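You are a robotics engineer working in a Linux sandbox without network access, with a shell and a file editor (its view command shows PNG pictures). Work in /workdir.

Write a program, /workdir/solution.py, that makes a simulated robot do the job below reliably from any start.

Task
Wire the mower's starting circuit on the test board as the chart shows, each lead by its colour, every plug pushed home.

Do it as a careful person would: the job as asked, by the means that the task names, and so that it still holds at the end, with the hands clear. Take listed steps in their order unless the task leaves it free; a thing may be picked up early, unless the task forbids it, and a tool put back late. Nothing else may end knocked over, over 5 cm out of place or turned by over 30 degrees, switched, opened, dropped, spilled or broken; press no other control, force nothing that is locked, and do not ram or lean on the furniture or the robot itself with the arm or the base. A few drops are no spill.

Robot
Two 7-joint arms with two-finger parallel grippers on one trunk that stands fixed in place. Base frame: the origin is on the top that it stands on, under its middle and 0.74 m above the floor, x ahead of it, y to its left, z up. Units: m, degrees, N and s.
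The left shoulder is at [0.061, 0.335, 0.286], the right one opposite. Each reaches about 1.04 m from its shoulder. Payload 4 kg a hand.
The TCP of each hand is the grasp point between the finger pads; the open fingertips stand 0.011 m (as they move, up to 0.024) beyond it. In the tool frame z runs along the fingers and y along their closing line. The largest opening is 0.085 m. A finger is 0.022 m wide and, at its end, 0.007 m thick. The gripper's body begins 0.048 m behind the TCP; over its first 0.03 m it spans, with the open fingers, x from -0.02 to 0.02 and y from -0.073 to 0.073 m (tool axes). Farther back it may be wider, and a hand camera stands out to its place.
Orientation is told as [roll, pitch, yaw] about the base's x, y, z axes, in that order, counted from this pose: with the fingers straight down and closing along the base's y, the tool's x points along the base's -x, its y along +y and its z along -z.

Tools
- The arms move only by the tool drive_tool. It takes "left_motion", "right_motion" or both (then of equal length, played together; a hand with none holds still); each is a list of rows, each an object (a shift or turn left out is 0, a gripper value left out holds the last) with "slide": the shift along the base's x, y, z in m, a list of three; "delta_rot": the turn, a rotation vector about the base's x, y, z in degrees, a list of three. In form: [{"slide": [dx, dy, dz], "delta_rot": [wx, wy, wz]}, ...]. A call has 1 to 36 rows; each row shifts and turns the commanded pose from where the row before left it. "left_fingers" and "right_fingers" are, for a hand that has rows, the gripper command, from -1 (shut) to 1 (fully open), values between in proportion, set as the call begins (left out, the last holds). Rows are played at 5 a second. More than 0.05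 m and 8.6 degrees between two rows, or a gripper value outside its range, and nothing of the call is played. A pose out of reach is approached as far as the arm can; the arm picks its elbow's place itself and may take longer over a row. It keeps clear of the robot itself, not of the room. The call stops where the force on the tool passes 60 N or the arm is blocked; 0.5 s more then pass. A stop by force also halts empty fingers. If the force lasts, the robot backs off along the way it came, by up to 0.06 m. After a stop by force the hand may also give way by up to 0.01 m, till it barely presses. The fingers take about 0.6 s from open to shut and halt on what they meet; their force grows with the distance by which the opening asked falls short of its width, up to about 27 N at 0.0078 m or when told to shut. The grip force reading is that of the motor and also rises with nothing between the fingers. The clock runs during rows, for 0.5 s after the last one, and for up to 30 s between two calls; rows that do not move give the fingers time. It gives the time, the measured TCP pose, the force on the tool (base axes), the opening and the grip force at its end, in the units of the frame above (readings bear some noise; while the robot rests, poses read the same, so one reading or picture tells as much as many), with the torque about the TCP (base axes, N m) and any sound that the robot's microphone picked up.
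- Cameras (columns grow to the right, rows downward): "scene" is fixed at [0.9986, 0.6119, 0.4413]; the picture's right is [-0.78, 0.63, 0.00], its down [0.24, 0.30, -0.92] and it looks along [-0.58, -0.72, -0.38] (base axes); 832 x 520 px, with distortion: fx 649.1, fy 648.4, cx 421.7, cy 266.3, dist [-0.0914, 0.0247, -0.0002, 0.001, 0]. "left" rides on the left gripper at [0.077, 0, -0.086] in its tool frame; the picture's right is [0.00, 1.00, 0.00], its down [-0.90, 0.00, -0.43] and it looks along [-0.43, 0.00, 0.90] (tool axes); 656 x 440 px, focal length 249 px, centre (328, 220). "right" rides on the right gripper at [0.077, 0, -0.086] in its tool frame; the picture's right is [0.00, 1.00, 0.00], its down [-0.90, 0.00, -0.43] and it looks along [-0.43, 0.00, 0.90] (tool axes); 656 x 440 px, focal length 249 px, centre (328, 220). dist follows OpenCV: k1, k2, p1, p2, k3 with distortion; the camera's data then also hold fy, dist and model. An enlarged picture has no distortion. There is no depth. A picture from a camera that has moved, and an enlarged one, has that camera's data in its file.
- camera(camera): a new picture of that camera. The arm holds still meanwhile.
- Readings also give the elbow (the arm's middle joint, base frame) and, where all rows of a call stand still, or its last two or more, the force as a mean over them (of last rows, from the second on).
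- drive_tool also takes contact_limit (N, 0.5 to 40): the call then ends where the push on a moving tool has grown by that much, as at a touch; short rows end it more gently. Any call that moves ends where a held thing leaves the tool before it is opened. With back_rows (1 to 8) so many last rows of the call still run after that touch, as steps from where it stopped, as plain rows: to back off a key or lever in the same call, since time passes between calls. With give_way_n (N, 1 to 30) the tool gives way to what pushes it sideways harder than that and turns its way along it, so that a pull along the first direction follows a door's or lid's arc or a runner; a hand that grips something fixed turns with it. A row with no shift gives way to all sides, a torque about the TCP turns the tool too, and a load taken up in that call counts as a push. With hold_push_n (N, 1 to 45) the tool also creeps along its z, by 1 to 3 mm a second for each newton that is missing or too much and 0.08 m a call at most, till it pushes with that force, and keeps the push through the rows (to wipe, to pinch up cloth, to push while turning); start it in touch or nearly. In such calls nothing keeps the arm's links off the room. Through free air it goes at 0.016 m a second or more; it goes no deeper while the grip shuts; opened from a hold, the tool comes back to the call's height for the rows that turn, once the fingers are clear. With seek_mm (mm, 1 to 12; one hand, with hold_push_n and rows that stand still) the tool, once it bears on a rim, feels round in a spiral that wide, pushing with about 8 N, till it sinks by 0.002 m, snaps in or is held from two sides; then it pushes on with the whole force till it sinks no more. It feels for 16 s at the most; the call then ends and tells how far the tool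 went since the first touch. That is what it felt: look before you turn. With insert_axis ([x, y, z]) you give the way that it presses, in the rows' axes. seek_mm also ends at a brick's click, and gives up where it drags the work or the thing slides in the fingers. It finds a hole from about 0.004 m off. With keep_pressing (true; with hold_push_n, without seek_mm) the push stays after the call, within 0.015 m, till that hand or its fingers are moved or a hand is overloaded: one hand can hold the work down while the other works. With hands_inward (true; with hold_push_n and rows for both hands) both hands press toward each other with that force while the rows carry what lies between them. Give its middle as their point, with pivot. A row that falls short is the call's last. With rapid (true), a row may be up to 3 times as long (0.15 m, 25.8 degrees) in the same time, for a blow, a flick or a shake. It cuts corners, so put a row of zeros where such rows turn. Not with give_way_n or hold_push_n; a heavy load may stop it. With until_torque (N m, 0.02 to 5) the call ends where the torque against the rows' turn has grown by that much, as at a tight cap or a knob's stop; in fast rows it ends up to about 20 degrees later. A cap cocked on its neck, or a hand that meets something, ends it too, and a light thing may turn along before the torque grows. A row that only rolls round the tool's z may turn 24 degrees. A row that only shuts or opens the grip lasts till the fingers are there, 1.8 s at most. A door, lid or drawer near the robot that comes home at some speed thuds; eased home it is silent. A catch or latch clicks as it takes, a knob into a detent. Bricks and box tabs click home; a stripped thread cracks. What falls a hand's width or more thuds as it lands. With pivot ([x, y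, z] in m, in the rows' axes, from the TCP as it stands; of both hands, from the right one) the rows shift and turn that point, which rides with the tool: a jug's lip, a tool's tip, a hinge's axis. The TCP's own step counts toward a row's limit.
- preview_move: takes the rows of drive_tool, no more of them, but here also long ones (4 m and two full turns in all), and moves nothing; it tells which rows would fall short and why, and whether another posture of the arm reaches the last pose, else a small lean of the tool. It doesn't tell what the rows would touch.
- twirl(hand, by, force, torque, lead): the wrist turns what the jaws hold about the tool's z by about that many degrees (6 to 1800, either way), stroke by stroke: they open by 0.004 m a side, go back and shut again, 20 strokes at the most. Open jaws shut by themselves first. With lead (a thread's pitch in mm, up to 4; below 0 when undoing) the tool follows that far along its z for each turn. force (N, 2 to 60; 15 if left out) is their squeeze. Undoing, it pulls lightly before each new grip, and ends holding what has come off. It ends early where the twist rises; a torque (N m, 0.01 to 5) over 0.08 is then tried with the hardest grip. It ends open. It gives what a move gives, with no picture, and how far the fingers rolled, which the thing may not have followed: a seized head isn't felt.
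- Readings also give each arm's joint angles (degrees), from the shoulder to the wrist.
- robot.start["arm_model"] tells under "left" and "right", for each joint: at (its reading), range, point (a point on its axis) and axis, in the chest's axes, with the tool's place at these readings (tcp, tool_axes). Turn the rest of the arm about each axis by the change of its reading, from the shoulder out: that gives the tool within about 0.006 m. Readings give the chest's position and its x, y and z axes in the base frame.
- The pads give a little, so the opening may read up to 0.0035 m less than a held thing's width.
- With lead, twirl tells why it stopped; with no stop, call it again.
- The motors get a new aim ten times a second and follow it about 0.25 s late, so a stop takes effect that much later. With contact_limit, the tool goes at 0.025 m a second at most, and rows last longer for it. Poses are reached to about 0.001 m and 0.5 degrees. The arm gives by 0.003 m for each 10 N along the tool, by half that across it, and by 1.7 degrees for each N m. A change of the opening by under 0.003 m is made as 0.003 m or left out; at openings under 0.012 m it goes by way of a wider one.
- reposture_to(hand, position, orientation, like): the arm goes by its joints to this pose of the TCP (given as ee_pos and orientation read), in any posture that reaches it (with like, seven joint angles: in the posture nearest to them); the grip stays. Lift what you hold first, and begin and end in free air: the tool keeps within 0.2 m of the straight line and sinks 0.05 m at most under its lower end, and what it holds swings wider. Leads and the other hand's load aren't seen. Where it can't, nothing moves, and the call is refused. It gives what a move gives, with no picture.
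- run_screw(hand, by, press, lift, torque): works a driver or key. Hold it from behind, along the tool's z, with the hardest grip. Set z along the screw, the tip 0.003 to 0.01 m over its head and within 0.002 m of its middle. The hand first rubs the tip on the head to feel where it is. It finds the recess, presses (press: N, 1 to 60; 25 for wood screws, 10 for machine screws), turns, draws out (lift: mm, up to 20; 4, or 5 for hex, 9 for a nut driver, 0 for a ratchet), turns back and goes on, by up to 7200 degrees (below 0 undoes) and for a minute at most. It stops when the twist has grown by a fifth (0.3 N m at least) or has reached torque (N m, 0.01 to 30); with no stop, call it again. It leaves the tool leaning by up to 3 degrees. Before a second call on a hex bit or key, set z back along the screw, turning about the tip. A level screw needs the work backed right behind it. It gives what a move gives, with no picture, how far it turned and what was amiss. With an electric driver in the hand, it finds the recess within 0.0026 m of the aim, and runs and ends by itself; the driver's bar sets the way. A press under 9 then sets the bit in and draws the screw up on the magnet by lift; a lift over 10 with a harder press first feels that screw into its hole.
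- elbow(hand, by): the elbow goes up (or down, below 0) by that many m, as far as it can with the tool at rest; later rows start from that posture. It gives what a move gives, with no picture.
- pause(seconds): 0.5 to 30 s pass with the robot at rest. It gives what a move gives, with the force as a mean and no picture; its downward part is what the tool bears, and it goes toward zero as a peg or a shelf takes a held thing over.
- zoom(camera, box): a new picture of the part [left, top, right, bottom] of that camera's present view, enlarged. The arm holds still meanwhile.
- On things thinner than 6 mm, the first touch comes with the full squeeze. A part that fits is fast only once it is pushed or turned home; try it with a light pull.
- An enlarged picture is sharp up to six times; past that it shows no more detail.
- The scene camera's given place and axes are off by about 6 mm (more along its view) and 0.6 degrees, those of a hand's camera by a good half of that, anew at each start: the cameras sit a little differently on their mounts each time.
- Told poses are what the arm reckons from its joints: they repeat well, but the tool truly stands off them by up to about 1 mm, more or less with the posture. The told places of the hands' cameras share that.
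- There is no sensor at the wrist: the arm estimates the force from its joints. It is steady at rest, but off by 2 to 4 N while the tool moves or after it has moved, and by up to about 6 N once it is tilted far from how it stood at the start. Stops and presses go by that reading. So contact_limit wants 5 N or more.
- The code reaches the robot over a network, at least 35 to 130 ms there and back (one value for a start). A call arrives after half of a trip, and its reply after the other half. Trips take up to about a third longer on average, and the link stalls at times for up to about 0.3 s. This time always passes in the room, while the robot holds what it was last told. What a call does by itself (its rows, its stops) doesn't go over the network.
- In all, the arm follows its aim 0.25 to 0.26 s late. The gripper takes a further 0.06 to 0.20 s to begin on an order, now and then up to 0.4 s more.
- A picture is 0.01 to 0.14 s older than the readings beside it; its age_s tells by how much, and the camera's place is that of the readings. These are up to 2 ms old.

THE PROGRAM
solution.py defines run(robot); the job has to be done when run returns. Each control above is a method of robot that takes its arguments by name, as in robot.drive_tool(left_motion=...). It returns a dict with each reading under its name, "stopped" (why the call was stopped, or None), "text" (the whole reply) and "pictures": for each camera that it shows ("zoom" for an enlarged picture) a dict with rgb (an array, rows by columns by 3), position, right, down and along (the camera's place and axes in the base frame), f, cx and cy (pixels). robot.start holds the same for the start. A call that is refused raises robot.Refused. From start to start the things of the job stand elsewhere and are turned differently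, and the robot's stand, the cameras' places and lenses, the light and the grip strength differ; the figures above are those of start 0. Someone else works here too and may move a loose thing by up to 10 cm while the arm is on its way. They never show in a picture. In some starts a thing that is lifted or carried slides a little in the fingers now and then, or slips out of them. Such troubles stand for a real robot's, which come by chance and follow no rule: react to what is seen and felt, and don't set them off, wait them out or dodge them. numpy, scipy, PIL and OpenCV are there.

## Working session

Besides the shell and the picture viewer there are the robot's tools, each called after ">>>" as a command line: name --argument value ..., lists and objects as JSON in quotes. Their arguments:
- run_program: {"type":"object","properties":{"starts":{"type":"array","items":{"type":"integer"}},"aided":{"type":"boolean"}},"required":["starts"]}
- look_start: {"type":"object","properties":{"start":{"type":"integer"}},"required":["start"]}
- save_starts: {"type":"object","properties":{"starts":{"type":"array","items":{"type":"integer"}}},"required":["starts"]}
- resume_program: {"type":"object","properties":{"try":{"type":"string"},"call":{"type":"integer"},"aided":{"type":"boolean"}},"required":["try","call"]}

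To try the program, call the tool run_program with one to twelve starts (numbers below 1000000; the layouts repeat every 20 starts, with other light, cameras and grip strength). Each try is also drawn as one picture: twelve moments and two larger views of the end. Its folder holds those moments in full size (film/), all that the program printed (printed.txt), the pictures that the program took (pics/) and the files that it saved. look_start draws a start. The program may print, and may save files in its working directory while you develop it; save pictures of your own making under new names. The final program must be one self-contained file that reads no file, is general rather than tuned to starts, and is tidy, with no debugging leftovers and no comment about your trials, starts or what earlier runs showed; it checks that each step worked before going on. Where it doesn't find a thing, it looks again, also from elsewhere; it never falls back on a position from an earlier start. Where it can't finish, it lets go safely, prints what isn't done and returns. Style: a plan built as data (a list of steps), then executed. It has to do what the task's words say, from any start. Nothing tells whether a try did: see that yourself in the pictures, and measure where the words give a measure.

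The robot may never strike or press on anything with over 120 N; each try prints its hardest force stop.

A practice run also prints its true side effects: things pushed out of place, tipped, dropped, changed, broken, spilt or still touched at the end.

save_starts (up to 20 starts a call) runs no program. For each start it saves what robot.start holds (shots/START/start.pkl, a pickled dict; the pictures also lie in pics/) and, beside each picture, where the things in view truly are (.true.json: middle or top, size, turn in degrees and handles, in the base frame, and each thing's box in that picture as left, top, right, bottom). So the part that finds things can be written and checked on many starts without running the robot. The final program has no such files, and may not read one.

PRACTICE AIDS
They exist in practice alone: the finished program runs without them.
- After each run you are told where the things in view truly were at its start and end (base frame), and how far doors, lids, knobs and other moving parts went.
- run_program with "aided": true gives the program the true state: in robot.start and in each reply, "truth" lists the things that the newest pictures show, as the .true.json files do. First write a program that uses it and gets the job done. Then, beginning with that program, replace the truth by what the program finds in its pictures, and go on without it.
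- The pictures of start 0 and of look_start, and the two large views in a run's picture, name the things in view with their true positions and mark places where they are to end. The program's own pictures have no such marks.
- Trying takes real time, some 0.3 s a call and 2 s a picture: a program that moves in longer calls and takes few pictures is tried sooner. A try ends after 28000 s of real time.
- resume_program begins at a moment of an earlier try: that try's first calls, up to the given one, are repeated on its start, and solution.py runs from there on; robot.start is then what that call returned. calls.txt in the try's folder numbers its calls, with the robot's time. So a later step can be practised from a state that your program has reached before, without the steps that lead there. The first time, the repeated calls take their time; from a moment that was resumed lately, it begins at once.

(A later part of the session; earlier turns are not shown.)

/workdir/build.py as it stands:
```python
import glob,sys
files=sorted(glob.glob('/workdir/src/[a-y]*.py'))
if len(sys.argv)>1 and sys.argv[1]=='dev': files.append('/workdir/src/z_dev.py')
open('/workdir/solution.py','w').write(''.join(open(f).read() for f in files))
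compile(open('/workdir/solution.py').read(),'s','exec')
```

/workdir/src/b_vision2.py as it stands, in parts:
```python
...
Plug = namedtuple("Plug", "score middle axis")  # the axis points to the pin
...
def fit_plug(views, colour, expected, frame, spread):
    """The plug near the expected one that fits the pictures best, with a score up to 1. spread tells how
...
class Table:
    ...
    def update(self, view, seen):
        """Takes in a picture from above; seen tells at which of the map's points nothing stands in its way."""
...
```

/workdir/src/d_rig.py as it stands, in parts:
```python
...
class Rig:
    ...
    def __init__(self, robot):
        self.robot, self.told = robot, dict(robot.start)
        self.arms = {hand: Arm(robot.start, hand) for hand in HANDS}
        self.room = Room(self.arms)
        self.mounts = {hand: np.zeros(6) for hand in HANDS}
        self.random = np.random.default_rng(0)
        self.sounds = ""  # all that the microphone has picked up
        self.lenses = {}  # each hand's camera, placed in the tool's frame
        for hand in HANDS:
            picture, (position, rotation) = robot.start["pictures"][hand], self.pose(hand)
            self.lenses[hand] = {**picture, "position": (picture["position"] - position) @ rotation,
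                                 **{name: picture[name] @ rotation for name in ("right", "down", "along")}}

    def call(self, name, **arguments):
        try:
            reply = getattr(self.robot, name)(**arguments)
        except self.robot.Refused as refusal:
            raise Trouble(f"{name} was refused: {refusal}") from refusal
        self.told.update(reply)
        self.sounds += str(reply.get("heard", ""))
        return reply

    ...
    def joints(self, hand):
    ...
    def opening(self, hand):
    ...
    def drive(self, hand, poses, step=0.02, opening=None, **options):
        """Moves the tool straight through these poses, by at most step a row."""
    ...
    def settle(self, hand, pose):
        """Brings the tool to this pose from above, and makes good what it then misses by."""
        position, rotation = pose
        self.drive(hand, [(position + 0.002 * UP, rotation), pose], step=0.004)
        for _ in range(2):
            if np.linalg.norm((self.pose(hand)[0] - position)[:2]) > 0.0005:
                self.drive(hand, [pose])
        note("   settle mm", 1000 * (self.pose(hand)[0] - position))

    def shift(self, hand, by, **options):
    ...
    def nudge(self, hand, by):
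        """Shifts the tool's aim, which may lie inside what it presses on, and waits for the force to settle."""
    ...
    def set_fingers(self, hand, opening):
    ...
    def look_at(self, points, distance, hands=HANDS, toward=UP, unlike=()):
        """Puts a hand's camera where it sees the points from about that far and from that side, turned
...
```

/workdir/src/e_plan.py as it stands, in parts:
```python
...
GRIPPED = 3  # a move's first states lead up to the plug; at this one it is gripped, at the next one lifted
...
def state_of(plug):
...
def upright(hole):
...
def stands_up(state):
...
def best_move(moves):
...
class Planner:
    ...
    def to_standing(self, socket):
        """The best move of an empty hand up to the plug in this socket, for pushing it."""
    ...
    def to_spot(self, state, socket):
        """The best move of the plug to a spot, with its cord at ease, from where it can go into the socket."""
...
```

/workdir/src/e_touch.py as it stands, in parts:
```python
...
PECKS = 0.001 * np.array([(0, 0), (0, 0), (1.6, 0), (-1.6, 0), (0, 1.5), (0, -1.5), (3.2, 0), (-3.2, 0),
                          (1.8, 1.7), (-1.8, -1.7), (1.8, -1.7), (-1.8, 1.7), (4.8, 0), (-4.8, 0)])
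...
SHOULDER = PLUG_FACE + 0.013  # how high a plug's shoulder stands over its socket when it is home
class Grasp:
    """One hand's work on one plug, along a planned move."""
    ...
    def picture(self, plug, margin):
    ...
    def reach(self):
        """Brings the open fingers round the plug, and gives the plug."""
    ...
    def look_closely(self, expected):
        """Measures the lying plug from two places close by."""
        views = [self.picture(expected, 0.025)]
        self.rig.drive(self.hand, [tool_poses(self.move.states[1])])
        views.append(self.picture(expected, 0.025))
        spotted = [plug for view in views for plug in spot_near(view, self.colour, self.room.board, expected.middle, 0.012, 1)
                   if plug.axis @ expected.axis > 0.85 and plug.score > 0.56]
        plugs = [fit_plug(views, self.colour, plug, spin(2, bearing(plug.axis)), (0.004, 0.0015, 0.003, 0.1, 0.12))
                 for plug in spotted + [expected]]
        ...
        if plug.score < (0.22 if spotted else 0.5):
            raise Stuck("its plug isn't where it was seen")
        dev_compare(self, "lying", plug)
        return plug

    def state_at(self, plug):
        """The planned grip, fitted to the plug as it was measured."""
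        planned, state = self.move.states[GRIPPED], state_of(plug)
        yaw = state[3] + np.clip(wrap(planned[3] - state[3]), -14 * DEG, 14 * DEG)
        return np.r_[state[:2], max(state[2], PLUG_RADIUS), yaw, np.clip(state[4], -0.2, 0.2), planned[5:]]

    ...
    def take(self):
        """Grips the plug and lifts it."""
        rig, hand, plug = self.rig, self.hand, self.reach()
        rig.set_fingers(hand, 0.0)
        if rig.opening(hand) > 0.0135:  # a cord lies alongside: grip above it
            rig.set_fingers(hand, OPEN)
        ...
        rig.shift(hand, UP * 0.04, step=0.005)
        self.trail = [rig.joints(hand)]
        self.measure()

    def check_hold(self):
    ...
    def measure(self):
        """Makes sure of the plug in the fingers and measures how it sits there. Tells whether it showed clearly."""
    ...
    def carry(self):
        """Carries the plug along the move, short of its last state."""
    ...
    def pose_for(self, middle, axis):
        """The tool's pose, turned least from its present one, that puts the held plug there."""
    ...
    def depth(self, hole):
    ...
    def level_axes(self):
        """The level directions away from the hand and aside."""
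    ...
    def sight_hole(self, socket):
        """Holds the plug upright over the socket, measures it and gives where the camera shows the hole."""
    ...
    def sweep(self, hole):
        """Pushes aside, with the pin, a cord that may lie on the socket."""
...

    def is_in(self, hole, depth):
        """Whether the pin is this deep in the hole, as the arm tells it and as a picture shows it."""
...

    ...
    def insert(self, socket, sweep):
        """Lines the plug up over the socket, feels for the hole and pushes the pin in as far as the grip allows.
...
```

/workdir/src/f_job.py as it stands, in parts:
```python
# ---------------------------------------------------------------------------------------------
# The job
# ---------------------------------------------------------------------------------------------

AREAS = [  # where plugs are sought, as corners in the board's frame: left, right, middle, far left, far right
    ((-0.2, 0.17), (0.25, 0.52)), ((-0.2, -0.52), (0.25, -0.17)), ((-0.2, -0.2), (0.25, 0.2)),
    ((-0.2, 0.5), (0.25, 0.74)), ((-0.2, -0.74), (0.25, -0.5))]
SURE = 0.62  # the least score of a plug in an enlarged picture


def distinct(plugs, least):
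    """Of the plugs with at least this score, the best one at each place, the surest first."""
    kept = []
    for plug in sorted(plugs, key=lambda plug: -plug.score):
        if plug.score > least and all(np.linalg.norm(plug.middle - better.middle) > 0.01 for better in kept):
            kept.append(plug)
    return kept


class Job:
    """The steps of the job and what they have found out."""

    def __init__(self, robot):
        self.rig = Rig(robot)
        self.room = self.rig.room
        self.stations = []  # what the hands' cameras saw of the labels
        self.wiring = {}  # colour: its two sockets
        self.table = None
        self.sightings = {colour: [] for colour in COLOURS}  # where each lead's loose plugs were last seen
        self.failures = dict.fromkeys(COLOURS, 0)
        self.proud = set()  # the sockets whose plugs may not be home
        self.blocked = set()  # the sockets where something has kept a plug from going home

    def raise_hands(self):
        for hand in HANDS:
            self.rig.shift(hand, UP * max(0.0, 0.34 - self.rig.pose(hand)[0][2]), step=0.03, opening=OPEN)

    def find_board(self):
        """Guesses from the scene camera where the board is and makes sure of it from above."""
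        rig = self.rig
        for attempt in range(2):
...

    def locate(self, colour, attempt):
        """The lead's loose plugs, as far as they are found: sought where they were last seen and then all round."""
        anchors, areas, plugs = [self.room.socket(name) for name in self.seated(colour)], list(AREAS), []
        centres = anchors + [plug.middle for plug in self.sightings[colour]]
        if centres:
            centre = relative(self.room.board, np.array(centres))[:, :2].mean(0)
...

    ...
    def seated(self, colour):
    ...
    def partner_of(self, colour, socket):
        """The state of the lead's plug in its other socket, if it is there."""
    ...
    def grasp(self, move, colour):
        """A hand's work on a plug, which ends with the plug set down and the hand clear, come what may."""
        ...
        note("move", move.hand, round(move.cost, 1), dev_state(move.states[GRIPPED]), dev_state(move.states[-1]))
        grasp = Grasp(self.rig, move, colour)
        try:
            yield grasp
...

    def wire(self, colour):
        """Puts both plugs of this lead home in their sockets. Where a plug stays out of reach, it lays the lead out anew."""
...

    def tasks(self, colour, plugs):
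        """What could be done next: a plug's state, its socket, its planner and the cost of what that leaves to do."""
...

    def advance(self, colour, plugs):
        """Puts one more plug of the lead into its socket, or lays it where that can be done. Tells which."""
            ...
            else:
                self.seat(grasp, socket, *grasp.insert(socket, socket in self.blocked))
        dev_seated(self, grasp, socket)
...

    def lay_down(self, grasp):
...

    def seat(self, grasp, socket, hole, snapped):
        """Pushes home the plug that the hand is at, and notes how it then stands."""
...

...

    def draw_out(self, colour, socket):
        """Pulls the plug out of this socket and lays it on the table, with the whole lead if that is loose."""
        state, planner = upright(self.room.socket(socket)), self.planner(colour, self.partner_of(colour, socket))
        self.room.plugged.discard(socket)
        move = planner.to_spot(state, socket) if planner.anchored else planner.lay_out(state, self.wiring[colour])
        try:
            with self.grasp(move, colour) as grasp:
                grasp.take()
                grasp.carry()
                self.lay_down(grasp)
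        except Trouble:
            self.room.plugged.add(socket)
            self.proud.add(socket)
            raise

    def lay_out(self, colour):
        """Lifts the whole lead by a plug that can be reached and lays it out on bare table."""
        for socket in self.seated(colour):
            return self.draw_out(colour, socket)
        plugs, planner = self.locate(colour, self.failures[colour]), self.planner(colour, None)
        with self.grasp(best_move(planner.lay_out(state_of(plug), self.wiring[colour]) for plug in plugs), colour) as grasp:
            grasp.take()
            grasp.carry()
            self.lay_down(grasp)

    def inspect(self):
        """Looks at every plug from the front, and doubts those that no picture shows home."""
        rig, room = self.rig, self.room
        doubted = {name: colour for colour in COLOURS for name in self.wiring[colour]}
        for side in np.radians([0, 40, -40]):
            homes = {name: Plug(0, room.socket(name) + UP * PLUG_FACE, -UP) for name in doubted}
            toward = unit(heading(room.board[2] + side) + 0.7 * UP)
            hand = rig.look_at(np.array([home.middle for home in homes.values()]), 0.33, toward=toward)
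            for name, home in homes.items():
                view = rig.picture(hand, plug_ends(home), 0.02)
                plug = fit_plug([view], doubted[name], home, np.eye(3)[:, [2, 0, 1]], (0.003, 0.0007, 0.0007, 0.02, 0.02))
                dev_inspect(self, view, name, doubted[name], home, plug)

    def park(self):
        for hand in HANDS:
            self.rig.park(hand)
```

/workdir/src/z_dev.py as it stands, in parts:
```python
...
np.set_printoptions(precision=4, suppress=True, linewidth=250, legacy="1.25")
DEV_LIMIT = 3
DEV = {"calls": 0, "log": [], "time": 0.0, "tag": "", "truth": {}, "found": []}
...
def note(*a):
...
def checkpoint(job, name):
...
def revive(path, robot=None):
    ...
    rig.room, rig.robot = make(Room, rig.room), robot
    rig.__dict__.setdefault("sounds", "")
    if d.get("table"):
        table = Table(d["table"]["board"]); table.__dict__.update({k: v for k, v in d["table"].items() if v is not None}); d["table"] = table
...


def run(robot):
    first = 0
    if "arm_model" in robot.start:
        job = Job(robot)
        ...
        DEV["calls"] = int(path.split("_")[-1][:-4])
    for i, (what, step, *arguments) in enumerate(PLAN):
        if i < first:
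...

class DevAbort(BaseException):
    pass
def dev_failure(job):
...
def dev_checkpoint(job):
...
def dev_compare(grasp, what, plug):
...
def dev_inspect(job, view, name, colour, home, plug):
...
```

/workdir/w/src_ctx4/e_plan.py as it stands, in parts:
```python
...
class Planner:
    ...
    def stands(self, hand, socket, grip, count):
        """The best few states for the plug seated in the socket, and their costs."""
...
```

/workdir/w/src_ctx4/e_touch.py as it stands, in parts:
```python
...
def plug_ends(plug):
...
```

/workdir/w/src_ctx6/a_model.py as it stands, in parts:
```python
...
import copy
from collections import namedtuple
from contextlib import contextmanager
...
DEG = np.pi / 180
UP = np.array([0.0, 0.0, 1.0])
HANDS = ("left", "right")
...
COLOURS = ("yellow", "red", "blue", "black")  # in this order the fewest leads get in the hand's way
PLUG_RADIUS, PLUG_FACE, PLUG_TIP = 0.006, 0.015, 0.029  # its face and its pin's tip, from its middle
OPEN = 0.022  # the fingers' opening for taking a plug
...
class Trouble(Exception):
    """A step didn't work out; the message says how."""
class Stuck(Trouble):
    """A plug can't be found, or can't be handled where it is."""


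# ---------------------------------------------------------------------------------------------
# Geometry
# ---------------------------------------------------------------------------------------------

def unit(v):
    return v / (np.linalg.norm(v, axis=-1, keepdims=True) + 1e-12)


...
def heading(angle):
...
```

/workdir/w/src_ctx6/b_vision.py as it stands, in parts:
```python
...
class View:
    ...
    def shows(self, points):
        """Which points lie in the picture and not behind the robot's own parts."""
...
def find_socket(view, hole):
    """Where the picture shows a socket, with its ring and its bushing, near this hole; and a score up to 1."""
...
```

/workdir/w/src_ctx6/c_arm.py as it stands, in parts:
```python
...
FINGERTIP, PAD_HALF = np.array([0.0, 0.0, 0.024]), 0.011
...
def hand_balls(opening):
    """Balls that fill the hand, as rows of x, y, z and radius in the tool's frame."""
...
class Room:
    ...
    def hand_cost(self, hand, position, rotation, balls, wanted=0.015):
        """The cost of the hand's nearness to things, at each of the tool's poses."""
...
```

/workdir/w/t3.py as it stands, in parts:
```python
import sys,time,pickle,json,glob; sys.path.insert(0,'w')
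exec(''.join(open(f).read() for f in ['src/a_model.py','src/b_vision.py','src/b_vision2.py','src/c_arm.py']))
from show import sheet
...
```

```bash
cd /workdir && cp -r src w/src_ctx7 && python3 - <<'E'
import re
def sub(path,old,new,count=1):
    s=open(path).read(); assert s.count(old)>=1,(path,old); open(path,'w').write(s.replace(old,new,count))

sub('src/a_model.py','from collections import namedtuple','from collections import Counter, namedtuple')
sub('src/a_model.py','''    """A plug can't be found, or can't be handled where it is."""
''','''    """A plug can't be found, or can't be handled where it is."""


class Askew(Trouble):
    """Seen from close by, a plug doesn't lie as the move to it supposes."""

    def __init__(self, plug):
        super().__init__("its plug lies askew")
        self.plug = plug
''')
sub('src/d_rig.py','''self.sounds = ""  # all that the microphone has picked up''','''self.sounds = Counter()  # what the microphone has picked up: plugs snap home and pop out''')
sub('src/d_rig.py','''self.sounds += str(reply.get("heard", ""))''','''self.sounds.update(sound for sound in ("snap", "pop") if sound in str(reply.get("heard")))''')
sub('src/d_rig.py','''if np.linalg.norm((self.pose(hand)[0] - position)[:2]) > 0.0005:''','''if np.linalg.norm(self.pose(hand)[0] - position) > 0.0006:''')

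T='src/e_touch.py'
sub(T,'''        dev_compare(self, "lying", plug)
        return plug
''','''        dev_compare(self, "lying", plug)
        if abs(state_of(plug)[4] - self.move.states[GRIPPED, 4]) > 7 * DEG:
            raise Askew(plug)
        return plug
''')
sub(T,'''np.clip(state[4], -0.2, 0.2), planned[5:]]''','''state[4], planned[5:]]''')
sub(T,'''        """Grips the plug and lifts it."""
        rig, hand, plug = self.rig, self.hand, self.reach()
        rig.set_fingers(hand, 0.0)''','''        """Goes to the plug, grips it and lifts it."""
        self.lift(self.reach())
        self.trail = [self.rig.joints(self.hand)]

    def lift(self, plug):
        """Shuts the fingers on this plug and raises it, out of its socket if it stands in one."""
        rig, hand, pops = self.rig, self.hand, self.rig.sounds["pop"]
        rig.set_fingers(hand, 0.0)''')
sub(T,'''        self.trail = [rig.joints(hand)]
        self.measure()
''','''        if stands_up(state_of(plug)):
            rig.sounds["pop"] = pops
        self.measure()
''')
s=open(T).read()
s=s[:s.index('    def is_in(self')]+'''    def is_in(self, hole):
        """Whether the pin is in the hole: the arm tells so, and the plug hasn't merely given way in the fingers."""
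        if self.depth(hole) < 0.0055:
            return False
        held, clear = self.held, self.measure()
        note("   in?", clear, 1000 * self.depth(hole), np.degrees(np.arccos(-self.plug().axis[2])))
        if self.depth(hole) < 0.003 or -self.plug().axis[2] < np.cos(9 * DEG):
            return False
        self.held = held
        return True

    def press(self, force, travel):
        """Presses down with this force, giving way to side loads, till a plug snaps home or the hand has sunk by
        travel or sinks no more; then eases off. Tells whether it snapped."""
        rig, hand = self.rig, self.hand
        start, rest, snaps = rig.pose(hand)[0], rig.force(hand), rig.sounds["snap"]
        aim, sunk = start.copy(), []
        for _ in range(8):
            load, position = rig.force(hand) - rest, rig.pose(hand)[0]
            sunk.append(start[2] - position[2])
            note("      load", load, 1000 * (position - start), rig.opening(hand))
            stalled = len(sunk) > 3 and sunk[-1] - sunk[-3] < 0.0004 and load[2] > 0.8 * force
            if rig.sounds["snap"] > snaps or sunk[-1] > travel or stalled:
                break
            give = np.clip((position[2] - aim[2] + 0.003) / (max(load[2], 0) + 3), 0.0003, 0.001)
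            step = np.r_[0.0003 * np.clip(load[:2], -8, 8), -np.clip(give * (force - load[2]), 0, min(0.009, travel + 0.004))]
            rig.nudge(hand, step)
            aim += step
        rig.nudge(hand, rig.pose(hand)[0] - aim)
        note("   pressed", force, "snap" if rig.sounds["snap"] > snaps else "-", rig.force(hand) - rest)
        return rig.sounds["snap"] > snaps

    def enter(self, socket, sweep):
        """Lines the plug up over the socket and feels for the hole till the pin is in. Gives where the hole is."""
        rig, hand, hole = self.rig, self.hand, self.sight_hole(socket)
        for count, offset in enumerate(PECKS @ self.level_axes()):
            if count == (0 if sweep else 6):
                self.sweep(hole)
                hole = self.sight_hole(socket)
            rig.settle(hand, self.pose_for(hole + offset + UP * (PLUG_TIP + 0.003), -UP))
            rig.shift(hand, -UP * 0.012, step=0.0008, contact_limit=7)
            note("peck", 1000 * offset, "depth", 1000 * self.depth(hole))
            if 0 < self.depth(hole) < 0.006:
                self.press(10, 0.007 - self.depth(hole))
            if self.is_in(hole):
                return np.r_[(self.plug().middle + hole)[:2] / 2, self.room.socket(socket)[2]]
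            self.check_hold()
            rig.shift(hand, UP * (0.005 + max(self.depth(hole), 0)), step=0.004)
            self.measure()
        raise Trouble(f"the hole of {socket} wasn't found")

    def push_in(self, hole):
        """Pushes the held plug on, if there is room for the hand, and leaves it to its socket. Tells whether it snapped."""
        (position, rotation), left = self.rig.pose(self.hand), PLUG_TIP - PLUG_FACE - self.depth(hole)
        self.held = None
        room = self.room.hand_cost(self.hand, position - left * UP, rotation, hand_balls(2 * PLUG_RADIUS))
        return bool(np.isfinite(room)) and self.press(22, left + 0.002)

    def pinch(self, place):
        """Shuts the fingers with their lowest corners just past this place, and gives the width between them."""
        rig, hand, rotation = self.rig, self.hand, self.rig.pose(self.hand)[1]
        corner = FINGERTIP - [PAD_HALF * np.sign(rotation[2, 0]), 0, 0]
        rig.set_fingers(hand, OPEN)
        rig.settle(hand, (place + 0.0025 * self.level_axes()[0] - rotation @ corner, rotation))
        rig.set_fingers(hand, 0.0)
        note("   pinch", rig.opening(hand))
        return rig.opening(hand)

    def gauge(self, hole):
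        """Feels, just over where its shoulder should be, how a plug stands in the hole: "home", "proud" or "gone"."""
        width = self.pinch(hole + UP * (SHOULDER + 0.002))
        return "gone" if width < 0.003 else "home" if width < 0.0095 else "proud"

    def push_home(self, hole):
        """Pushes the plug that stands in the hole by its neck, and tells how it then stands."""
        for force in (32, 42):
            snapped = self.pinch(hole + UP * (SHOULDER + 0.006)) > 0.004 and self.press(force, 0.009)
            outcome = self.gauge(hole)
            if snapped or outcome != "proud":
                break
        return outcome

    def pull_out(self, hole, pose):
        """Grips the plug in the hole again, with the tool in this pose, and lifts it out."""
        self.rig.set_fingers(self.hand, OPEN)
        self.rig.drive(self.hand, [pose], step=0.002, contact_limit=8)
        self.lift(Plug(0, hole + UP * (PLUG_FACE + 0.004), -UP))
'''
open(T,'w').write(s)

J='src/f_job.py'
sub(J,'''        self.proud = set()  # the sockets whose plugs may not be home
        self.blocked = set()  # the sockets where something has kept a plug from going home
''','''        self.doubted = set()  # the sockets whose plugs may not be home
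        self.blocked = set()  # the sockets where something has kept a plug from going home
        self.inspected = False  # whether nothing has been handled since the plugs were last looked at
''')
sub(J,'''        grasp = Grasp(self.rig, move, colour)
''','''        grasp, self.inspected = Grasp(self.rig, move, colour), False
''')
s=open(J).read()
a,b=s.index('    def wire(self'),s.index('    def tasks(self')
s=s[:a]+'''    def is_done(self, colour):
        return len(self.seated(colour)) == 2 and not self.doubted & set(self.wiring[colour])

    def wire(self, colour):
        """Puts both plugs of this lead home in their sockets. Where a plug stays out of reach, it lays the lead out anew."""
        stuck, measured = 0, []
        for _ in range(12):
            dev_checkpoint(self)
            try:
                if self.rig.sounds["pop"]:
                    self.inspect()
                if self.is_done(colour):
                    return
                known, measured = measured, []
                if self.doubted & set(self.wiring[colour]):
                    self.mend(colour, min(self.doubted & set(self.wiring[colour])))
                elif stuck >= 3:
                    self.lay_out(colour, known)
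                    stuck = 0
                else:
                    stuck = 0 if self.advance(colour, known or self.locate(colour)) else stuck + 1
            except Askew as trouble:
                note("TROUBLE", trouble)
                measured = distinct([trouble.plug._replace(score=2)] + self.sightings[colour], 0)[:2 - len(self.seated(colour))]
            except Trouble as trouble:
                note("TROUBLE", trouble)
                self.failures[colour] += 1
                stuck = stuck + 1.5 * isinstance(trouble, Stuck) if stuck < 3 else 1.5
                dev_failure(self)
        if not self.is_done(colour):
            raise Trouble("it took too many attempts")

'''+s[b:]
s=s.replace('''self.seat(grasp, socket, *grasp.insert(socket, socket in self.blocked))''','''self.seat(grasp, socket)''')
s=s.replace('''    def locate(self, colour, attempt):''','''    def locate(self, colour):''')
s=s.replace('''        anchors, areas, plugs = [self.room.socket(name) for name in self.seated(colour)], list(AREAS), []
''','''        anchors, areas, plugs = [self.room.socket(name) for name in self.seated(colour)], list(AREAS), []
        attempt = self.failures[colour]
''')
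a,b=s.index('    def seat(self'),s.index('    def draw_out(self')
s=s[:a]+'''    def note_outcome(self, socket, outcome):
        """Notes how the plug in this socket stands; unless that is "home" or "gone", it stays in doubt."""
        (self.room.plugged.discard if outcome == "gone" else self.room.plugged.add)(socket)
        (self.doubted.discard if outcome in ("home", "gone") else self.doubted.add)(socket)

    def seat(self, grasp, socket):
        """Plugs the held plug in. Where it won't go home, it is pulled out and the socket is swept of cords."""
        for _ in range(2):
            hole = grasp.enter(socket, socket in self.blocked)
            pose = grasp.pose_for(hole + UP * (PLUG_FACE + 0.004), -UP)
            self.note_outcome(socket, "unsure")
            outcome = grasp.gauge(hole) if grasp.push_in(hole) else grasp.push_home(hole)
            if outcome == "home":
                return self.note_outcome(socket, outcome)
            if outcome == "gone":
                raise Trouble(f"its plug isn't felt in {socket}")
            self.blocked.add(socket)
            grasp.pull_out(hole, pose)
            self.note_outcome(socket, "gone")
        raise Trouble(f"its plug doesn't go home in {socket}")

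    def mend(self, colour, socket):
        """Feels a plug that may not be home and pushes it again. If that doesn't do, it draws the plug out."""
        self.room.plugged.discard(socket)
        outcome, hole = "unsure", self.room.socket(socket)
        try:
            with self.grasp(self.planner(colour, self.partner_of(colour, socket)).to_standing(socket), colour) as grasp:
                grasp.reach()
                outcome = grasp.gauge(hole)
                if outcome == "proud":
                    outcome = grasp.push_home(hole)
        finally:
            self.note_outcome(socket, outcome)
        if outcome == "proud":
            self.blocked.add(socket)
            self.draw_out(colour, socket)

'''+s[b:]
a=s.index('    def draw_out(self')
s=s[:a]+'''    def draw_out(self, colour, socket):
        """Pulls the plug out of this socket and lays it on the table, with the whole lead if that is loose."""
        state, planner = upright(self.room.socket(socket)), self.planner(colour, self.partner_of(colour, socket))
        self.room.plugged.discard(socket)
        outcome = "unsure"
        try:
            move = planner.to_spot(state, socket) if planner.anchored else planner.lay_out(state, self.wiring[colour])
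            with self.grasp(move, colour) as grasp:
                grasp.take()
                outcome = "gone"
                grasp.carry()
                self.lay_down(grasp)
        finally:
            self.note_outcome(socket, outcome)

    def lay_out(self, colour, known):
        """Lifts the whole lead by a plug that can be reached and lays it out on bare table."""
        for socket in self.seated(colour):
            return self.draw_out(colour, socket)
        plugs, planner = known or self.locate(colour), self.planner(colour, None)
        with self.grasp(best_move(planner.lay_out(state_of(plug), self.wiring[colour]) for plug in plugs), colour) as grasp:
            grasp.take()
            grasp.carry()
            self.lay_down(grasp)

    def inspect(self):
        """Looks at the plugs in the board from up to three sides, and doubts those that no picture shows in place.
        After a pop that this doesn't account for, it doubts them all."""
        rig, room = self.rig, self.room
        if self.inspected and not rig.sounds["pop"]:
            return
        unseen, popped = {name: colour for colour in COLOURS for name in self.seated(colour)}, rig.sounds.pop("pop", 0)
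        for side in np.radians([0, 40, -40]):
            homes = {name: Plug(0, room.socket(name) + UP * PLUG_FACE, -UP) for name in unseen}
            if homes:
                toward = unit(heading(room.board[2] + side) + 0.7 * UP)
                hand = rig.look_at(np.array([home.middle for home in homes.values()]), 0.33, toward=toward)
            for name, home in homes.items():
                view = rig.picture(hand, plug_ends(home), 0.02)
                plug = fit_plug([view], unseen[name], home, np.eye(3)[:, [2, 0, 1]], (0.003, 0.0007, 0.0007, 0.02, 0.02))
                dev_inspect(self, view, name, unseen[name], home, plug)
                if plug.score > max(0.38, find_socket(view, room.socket(name))[1] + 0.15):
                    del unseen[name]
        self.doubted |= set(room.plugged if popped and not unseen else unseen)
        self.inspected = True

    def park(self):
        for hand in HANDS:
            self.rig.park(hand)

    def report(self):
        """Prints what isn't done."""
        undone = [colour for colour in COLOURS if not (self.wiring and self.is_done(colour))]
        for colour in undone:
            print(f"Not done: the {colour} lead isn't known to be home in both its sockets.")
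        if not undone:
            print("All four leads are wired as the chart shows.")
'''
open(J,'w').write(s)
open('src/g_run.py','w').write('''

# ---------------------------------------------------------------------------------------------
# The plan
# ---------------------------------------------------------------------------------------------

Step = namedtuple("Step", "what action arguments vital", defaults=((), False))
PREPARATION = [
    Step("raise the hands", Job.raise_hands),
    Step("find the board", Job.find_board, vital=True),
    Step("read the chart", Job.study_chart, vital=True),
    *[Step(f"calibrate the {hand} camera", Job.calibrate_camera, (hand,), True) for hand in HANDS],
    Step("survey the table", Job.survey_table, vital=True),
]
ROUND = [  # a step that finds its work done does nothing
    *[Step(f"wire the {colour} lead", Job.wire, (colour,)) for colour in COLOURS],
    Step("inspect the plugs", Job.inspect),
]
PLAN = PREPARATION + 3 * ROUND
ENDING = [Step("park the hands", Job.park, vital=True), Step("report", Job.report)]


def perform(job, step):
    """Does the step, a vital one in up to three goes. Tells whether the plan can go on."""
    for _ in range(3 if step.vital else 1):
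        try:
            step.action(job, *step.arguments)
            return True
        except Exception as error:
            print(f"Couldn't {step.what}: {error}")
    return not step.vital


def run(robot):
    job = Job(robot)
    for step in PLAN:
        if not perform(job, step):
            break
    for step in ENDING:
        perform(job, step)
''')
Z='src/z_dev.py'
s=open(Z).read()
a,b=s.index('    for i, (what, step, *arguments)'),s.index('class DevAbort')
s=s[:a]+'''    for i, (what, step, arguments, vital) in enumerate(PLAN + ENDING):
        if i < first:
            continue
        DEV["step"] = i
        checkpoint(job, i)
        t, c = _time.time(), DEV["calls"]
        if i < 11 or i >= len(PLAN): note("==", what)
        try:
            step(job, *arguments)
        except Trouble as e:
            print("TROUBLE in", what, e); note("TROUBLE", e)
        except DevAbort:
            print("aborted in", what)
            break
        except Exception:
            print(traceback.format_exc()[-900:]); note(traceback.format_exc())
            break
        if DEV["calls"] > c: note("took", round(_time.time() - t), "s real")
    print("plugged", len(job.room.plugged), "doubted", job.doubted, "failures", list(job.failures.values()))


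'''+s[b:]
s=s.replace('''    rig.__dict__.setdefault("sounds", "")
''','''    if not isinstance(rig.__dict__.get("sounds"), Counter): rig.sounds = Counter()
    d.setdefault("doubted", d.get("proud", set())); d.setdefault("inspected", False)
''').replace("DEV_LIMIT = 3","DEV_LIMIT = 6")
open(Z,'w').write(s)
E
grep -n "proud" src/f_job.py; python3 build.py dev; ls runs/019_start310/state_*; grep -n "" runs/019_start310/calls.txt | sed -n '430,436p' | cut -c1-120
```

```text
313:                if outcome == "proud":
317:        if outcome == "proud":
runs/019_start310/state_0.pkl
runs/019_start310/state_111.pkl
runs/019_start310/state_138.pkl
runs/019_start310/state_14.pkl
runs/019_start310/state_176.pkl
runs/019_start310/state_2.pkl
runs/019_start310/state_215.pkl
runs/019_start310/state_274.pkl
runs/019_start310/state_31.pkl
runs/019_start310/state_315.pkl
runs/019_start310/state_378.pkl
runs/019_start310/state_409.pkl
runs/019_start310/state_45.pkl
runs/019_start310/state_474.pkl
runs/019_start310/state_518.pkl
runs/019_start310/state_546.pkl
runs/019_start310/state_548.pkl
runs/019_start310/state_69.pkl
runs/019_start310/state_9.pkl
430:430 775.1 s zoom
431:431 776.3 s zoom
432:432 776.7 s zoom
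433:433 777.0 s zoom
434:434 777.4 s zoom
435:435 780.9 s reposture_to
436:436 784.7 s reposture_to
```

```bash
cd /workdir && echo /workdir/runs/019_start310/state_409.pkl > resume.txt
```

```text
(no output)
```

>>> resume_program --try "019_start310" --call 409 --aided true

```text
start 310: the program crashed; ended at 743 s after 0 calls; force stops 0; side effects: none; picture: runs/020_start310/film.png
truly, at the start (base frame, m): red lead middle [0.183, -0.836, 0.003]; red plug middle [0.28, -0.915, 0.006], turned 62.0 degrees; red plug middle [0.303, -0.873, 0.006], turned 62.0 degrees; blue lead middle [0.182, -0.238, 0.003]; blue plug middle [0.285, -0.264, 0.006], turned 89.0 degrees; blue plug middle [0.285, -0.216, 0.006], turned 89.0 degrees; black lead middle [0.117, -0.731, 0.008]; black plug middle [0.217, -0.796, 0.006], turned 67.0 degrees; black plug middle [0.236, -0.752, 0.006], turned 67.0 degrees; yellow lead middle [0.143, -0.042, 0.003]; yellow plug middle [0.25, -0.088, 0.006], turned 71.0 degrees; yellow plug middle [0.265, -0.043, 0.006], turned 71.0 degrees; wiring chart middle [-0.069, -0.632, 0.133], turned 102.0 degrees; rusty rewind spring middle [0.332, 0.09, 0.006], turned 90.0 degrees
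truly, at the end (base frame, m): red lead middle [0.11, -0.502, 0.123]; red plug middle [0.161, -0.601, 0.109], turned 102.0 degrees; red plug middle [0.156, -0.4, 0.083], turned 144.0 degrees; blue lead middle [0.208, -0.411, 0.155]; blue plug middle [0.156, -0.354, 0.083], turned 113.0 degrees; blue plug middle [0.266, -0.447, 0.063], turned -160.0 degrees; black lead middle [0.279, -0.688, 0.025]; black plug middle [0.307, -0.867, 0.006], turned 17.0 degrees; black plug middle [0.378, -0.533, 0.007], turned 145.0 degrees; yellow lead middle [0.218, -0.476, 0.089]; yellow plug middle [0.266, -0.588, 0.063], turned -120.0 degrees; yellow plug middle [0.156, -0.446, 0.083], turned 66.0 degrees; wiring chart middle [-0.069, -0.632, 0.133], turned 102.0 degrees
Traceback (most recent call last):
  File "solution.py", line 2235, in run
    job = Job(robot)
  File "solution.py", line 1747, in __init__
    self.rig = Rig(robot)
               ~~~^^^^^^^
  File "solution.py", line 956, in __init__
    picture, (position, rotation) = robot.start["pictures"][hand], self.pose(hand)
                                    ~~~~~~~~~~~~~~~~~~~~~~~^^^^^^
KeyError: 'left'
```

```bash
cd /workdir && sed -i 's/if "arm_model" in robot.start:/if robot.start["time"] < 1:/' src/z_dev.py && python3 build.py dev
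```

```text
(no output)
```

>>> resume_program --try "019_start310" --call 409 --aided true

```text
start 310: the program ran to its end; ended at 946 s after 132 calls; force stops 0; side effects: none; picture: runs/021_start310/film.png
truly, at the start (base frame, m): red lead middle [0.183, -0.836, 0.003]; red plug middle [0.28, -0.915, 0.006], turned 62.0 degrees; red plug middle [0.303, -0.873, 0.006], turned 62.0 degrees; blue lead middle [0.182, -0.238, 0.003]; blue plug middle [0.285, -0.264, 0.006], turned 89.0 degrees; blue plug middle [0.285, -0.216, 0.006], turned 89.0 degrees; black lead middle [0.117, -0.731, 0.008]; black plug middle [0.217, -0.796, 0.006], turned 67.0 degrees; black plug middle [0.236, -0.752, 0.006], turned 67.0 degrees; yellow lead middle [0.143, -0.042, 0.003]; yellow plug middle [0.25, -0.088, 0.006], turned 71.0 degrees; yellow plug middle [0.265, -0.043, 0.006], turned 71.0 degrees; wiring chart middle [-0.069, -0.632, 0.133], turned 102.0 degrees; rusty rewind spring middle [0.332, 0.09, 0.006], turned 90.0 degrees
truly, at the end (base frame, m): red lead middle [0.11, -0.502, 0.123]; red plug middle [0.161, -0.601, 0.109], turned 102.0 degrees; red plug middle [0.156, -0.4, 0.083], turned 144.0 degrees; blue lead middle [0.208, -0.411, 0.155]; blue plug middle [0.156, -0.354, 0.083], turned 113.0 degrees; blue plug middle [0.266, -0.447, 0.063], turned -160.0 degrees; black lead middle [0.184, -0.586, 0.117]; black plug middle [0.266, -0.493, 0.063], turned -105.0 degrees; black plug middle [0.161, -0.669, 0.109], turned 59.0 degrees; yellow lead middle [0.218, -0.476, 0.089]; yellow plug middle [0.266, -0.588, 0.063], turned -120.0 degrees; yellow plug middle [0.156, -0.446, 0.083], turned 66.0 degrees; wiring chart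 middle [-0.069, -0.632, 0.133], turned 102.0 degrees
All four leads are wired as the chart shows.
plugged 8 doubted set() failures [0, 0, 0, 0]
```

```bash
cd /workdir && w/sum.sh runs/021_start310
```

```text
== wire the black lead
 433 r 1 (23,180,0) dir 15 p5.8 P10- in(T,8.3,1) n7.7 P32s n6.7 | 473 battery - [-0  0  0]
 486 r 0.8 (23,180,0) dir 0 | 492 ! its plug lies askew
 492 r 0.7 (30,180,0) dir -15 p6.7 in(T,7.4,1) n7.7 P32s n6.7 | 529 motor - [0 0 0]
```

```bash
cd /workdir && python3 - <<'E'
def sub(path,old,new,count=1):
    s=open(path).read(); assert s.count(old)>=1,(path,old); open(path,'w').write(s.replace(old,new,count))
sub('src/f_job.py','''            self.note_outcome(socket, "unsure")
            outcome = grasp.gauge''','''            self.doubted.add(socket)
            outcome = grasp.gauge''')
open('src/z_dev.py','a').write('''

_gauge = Grasp.gauge


def _forced(self, hole):
    outcome = _gauge(self, hole)
    if os.path.exists("/workdir/force.txt") and not DEV.get("forced", {}).get(tuple(np.round(hole, 2))):
        DEV.setdefault("forced", {})[tuple(np.round(hole, 2))] = True
        return "proud"
    return outcome


Grasp.gauge = _forced
''')
E
touch force.txt; python3 build.py dev
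```

```text
(no output)
```

>>> resume_program --try "019_start310" --call 409 --aided true

```text
start 310: the program ran to its end; ended at 1055 s after 208 calls; force stops 0; side effects: none; picture: runs/022_start310/film.png
truly, at the start (base frame, m): red lead middle [0.183, -0.836, 0.003]; red plug middle [0.28, -0.915, 0.006], turned 62.0 degrees; red plug middle [0.303, -0.873, 0.006], turned 62.0 degrees; blue lead middle [0.182, -0.238, 0.003]; blue plug middle [0.285, -0.264, 0.006], turned 89.0 degrees; blue plug middle [0.285, -0.216, 0.006], turned 89.0 degrees; black lead middle [0.117, -0.731, 0.008]; black plug middle [0.217, -0.796, 0.006], turned 67.0 degrees; black plug middle [0.236, -0.752, 0.006], turned 67.0 degrees; yellow lead middle [0.143, -0.042, 0.003]; yellow plug middle [0.25, -0.088, 0.006], turned 71.0 degrees; yellow plug middle [0.265, -0.043, 0.006], turned 71.0 degrees; wiring chart middle [-0.069, -0.632, 0.133], turned 102.0 degrees; rusty rewind spring middle [0.332, 0.09, 0.006], turned 90.0 degrees
truly, at the end (base frame, m): red lead middle [0.11, -0.502, 0.123]; red plug middle [0.161, -0.601, 0.109], turned 102.0 degrees; red plug middle [0.156, -0.4, 0.083], turned 144.0 degrees; blue lead middle [0.208, -0.411, 0.155]; blue plug middle [0.156, -0.354, 0.083], turned 113.0 degrees; blue plug middle [0.266, -0.447, 0.063], turned -160.0 degrees; black lead middle [0.184, -0.585, 0.118]; black plug middle [0.266, -0.493, 0.063], turned -117.0 degrees; black plug middle [0.161, -0.669, 0.109], turned 58.0 degrees; yellow lead middle [0.218, -0.475, 0.089]; yellow plug middle [0.266, -0.588, 0.063], turned -120.0 degrees; yellow plug middle [0.156, -0.446, 0.083], turned 66.0 degrees; wiring chart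 middle [-0.069, -0.632, 0.133], turned 102.0 degrees
All four leads are wired as the chart shows.
plugged 8 doubted set() failures [0, 0, 0, 0]
```

```bash
cd /workdir && rm force.txt; w/sum.sh runs/022_start310
```

```text
== wire the black lead
 434 r 1 (23,180,0) dir 15 p5.6 P10- in(T,9.7,8) P22s n6.5 p3.6 P10- in(T,8.3,2) P22s n6.7 | 501 battery - [-0  0  0]
 512 r 0.8 (23,180,0) dir 0 | 518 ! its plug lies askew
 518 r 0.7 (30,180,0) dir -15 p4.4 P10- in(T,8.0,1) P22s n6.7 p-1.1 p3.6 P10- p-2.2 p6.3 in(T,8.5,1) P22s n7.2 | 603 motor - [0 0 0]
```

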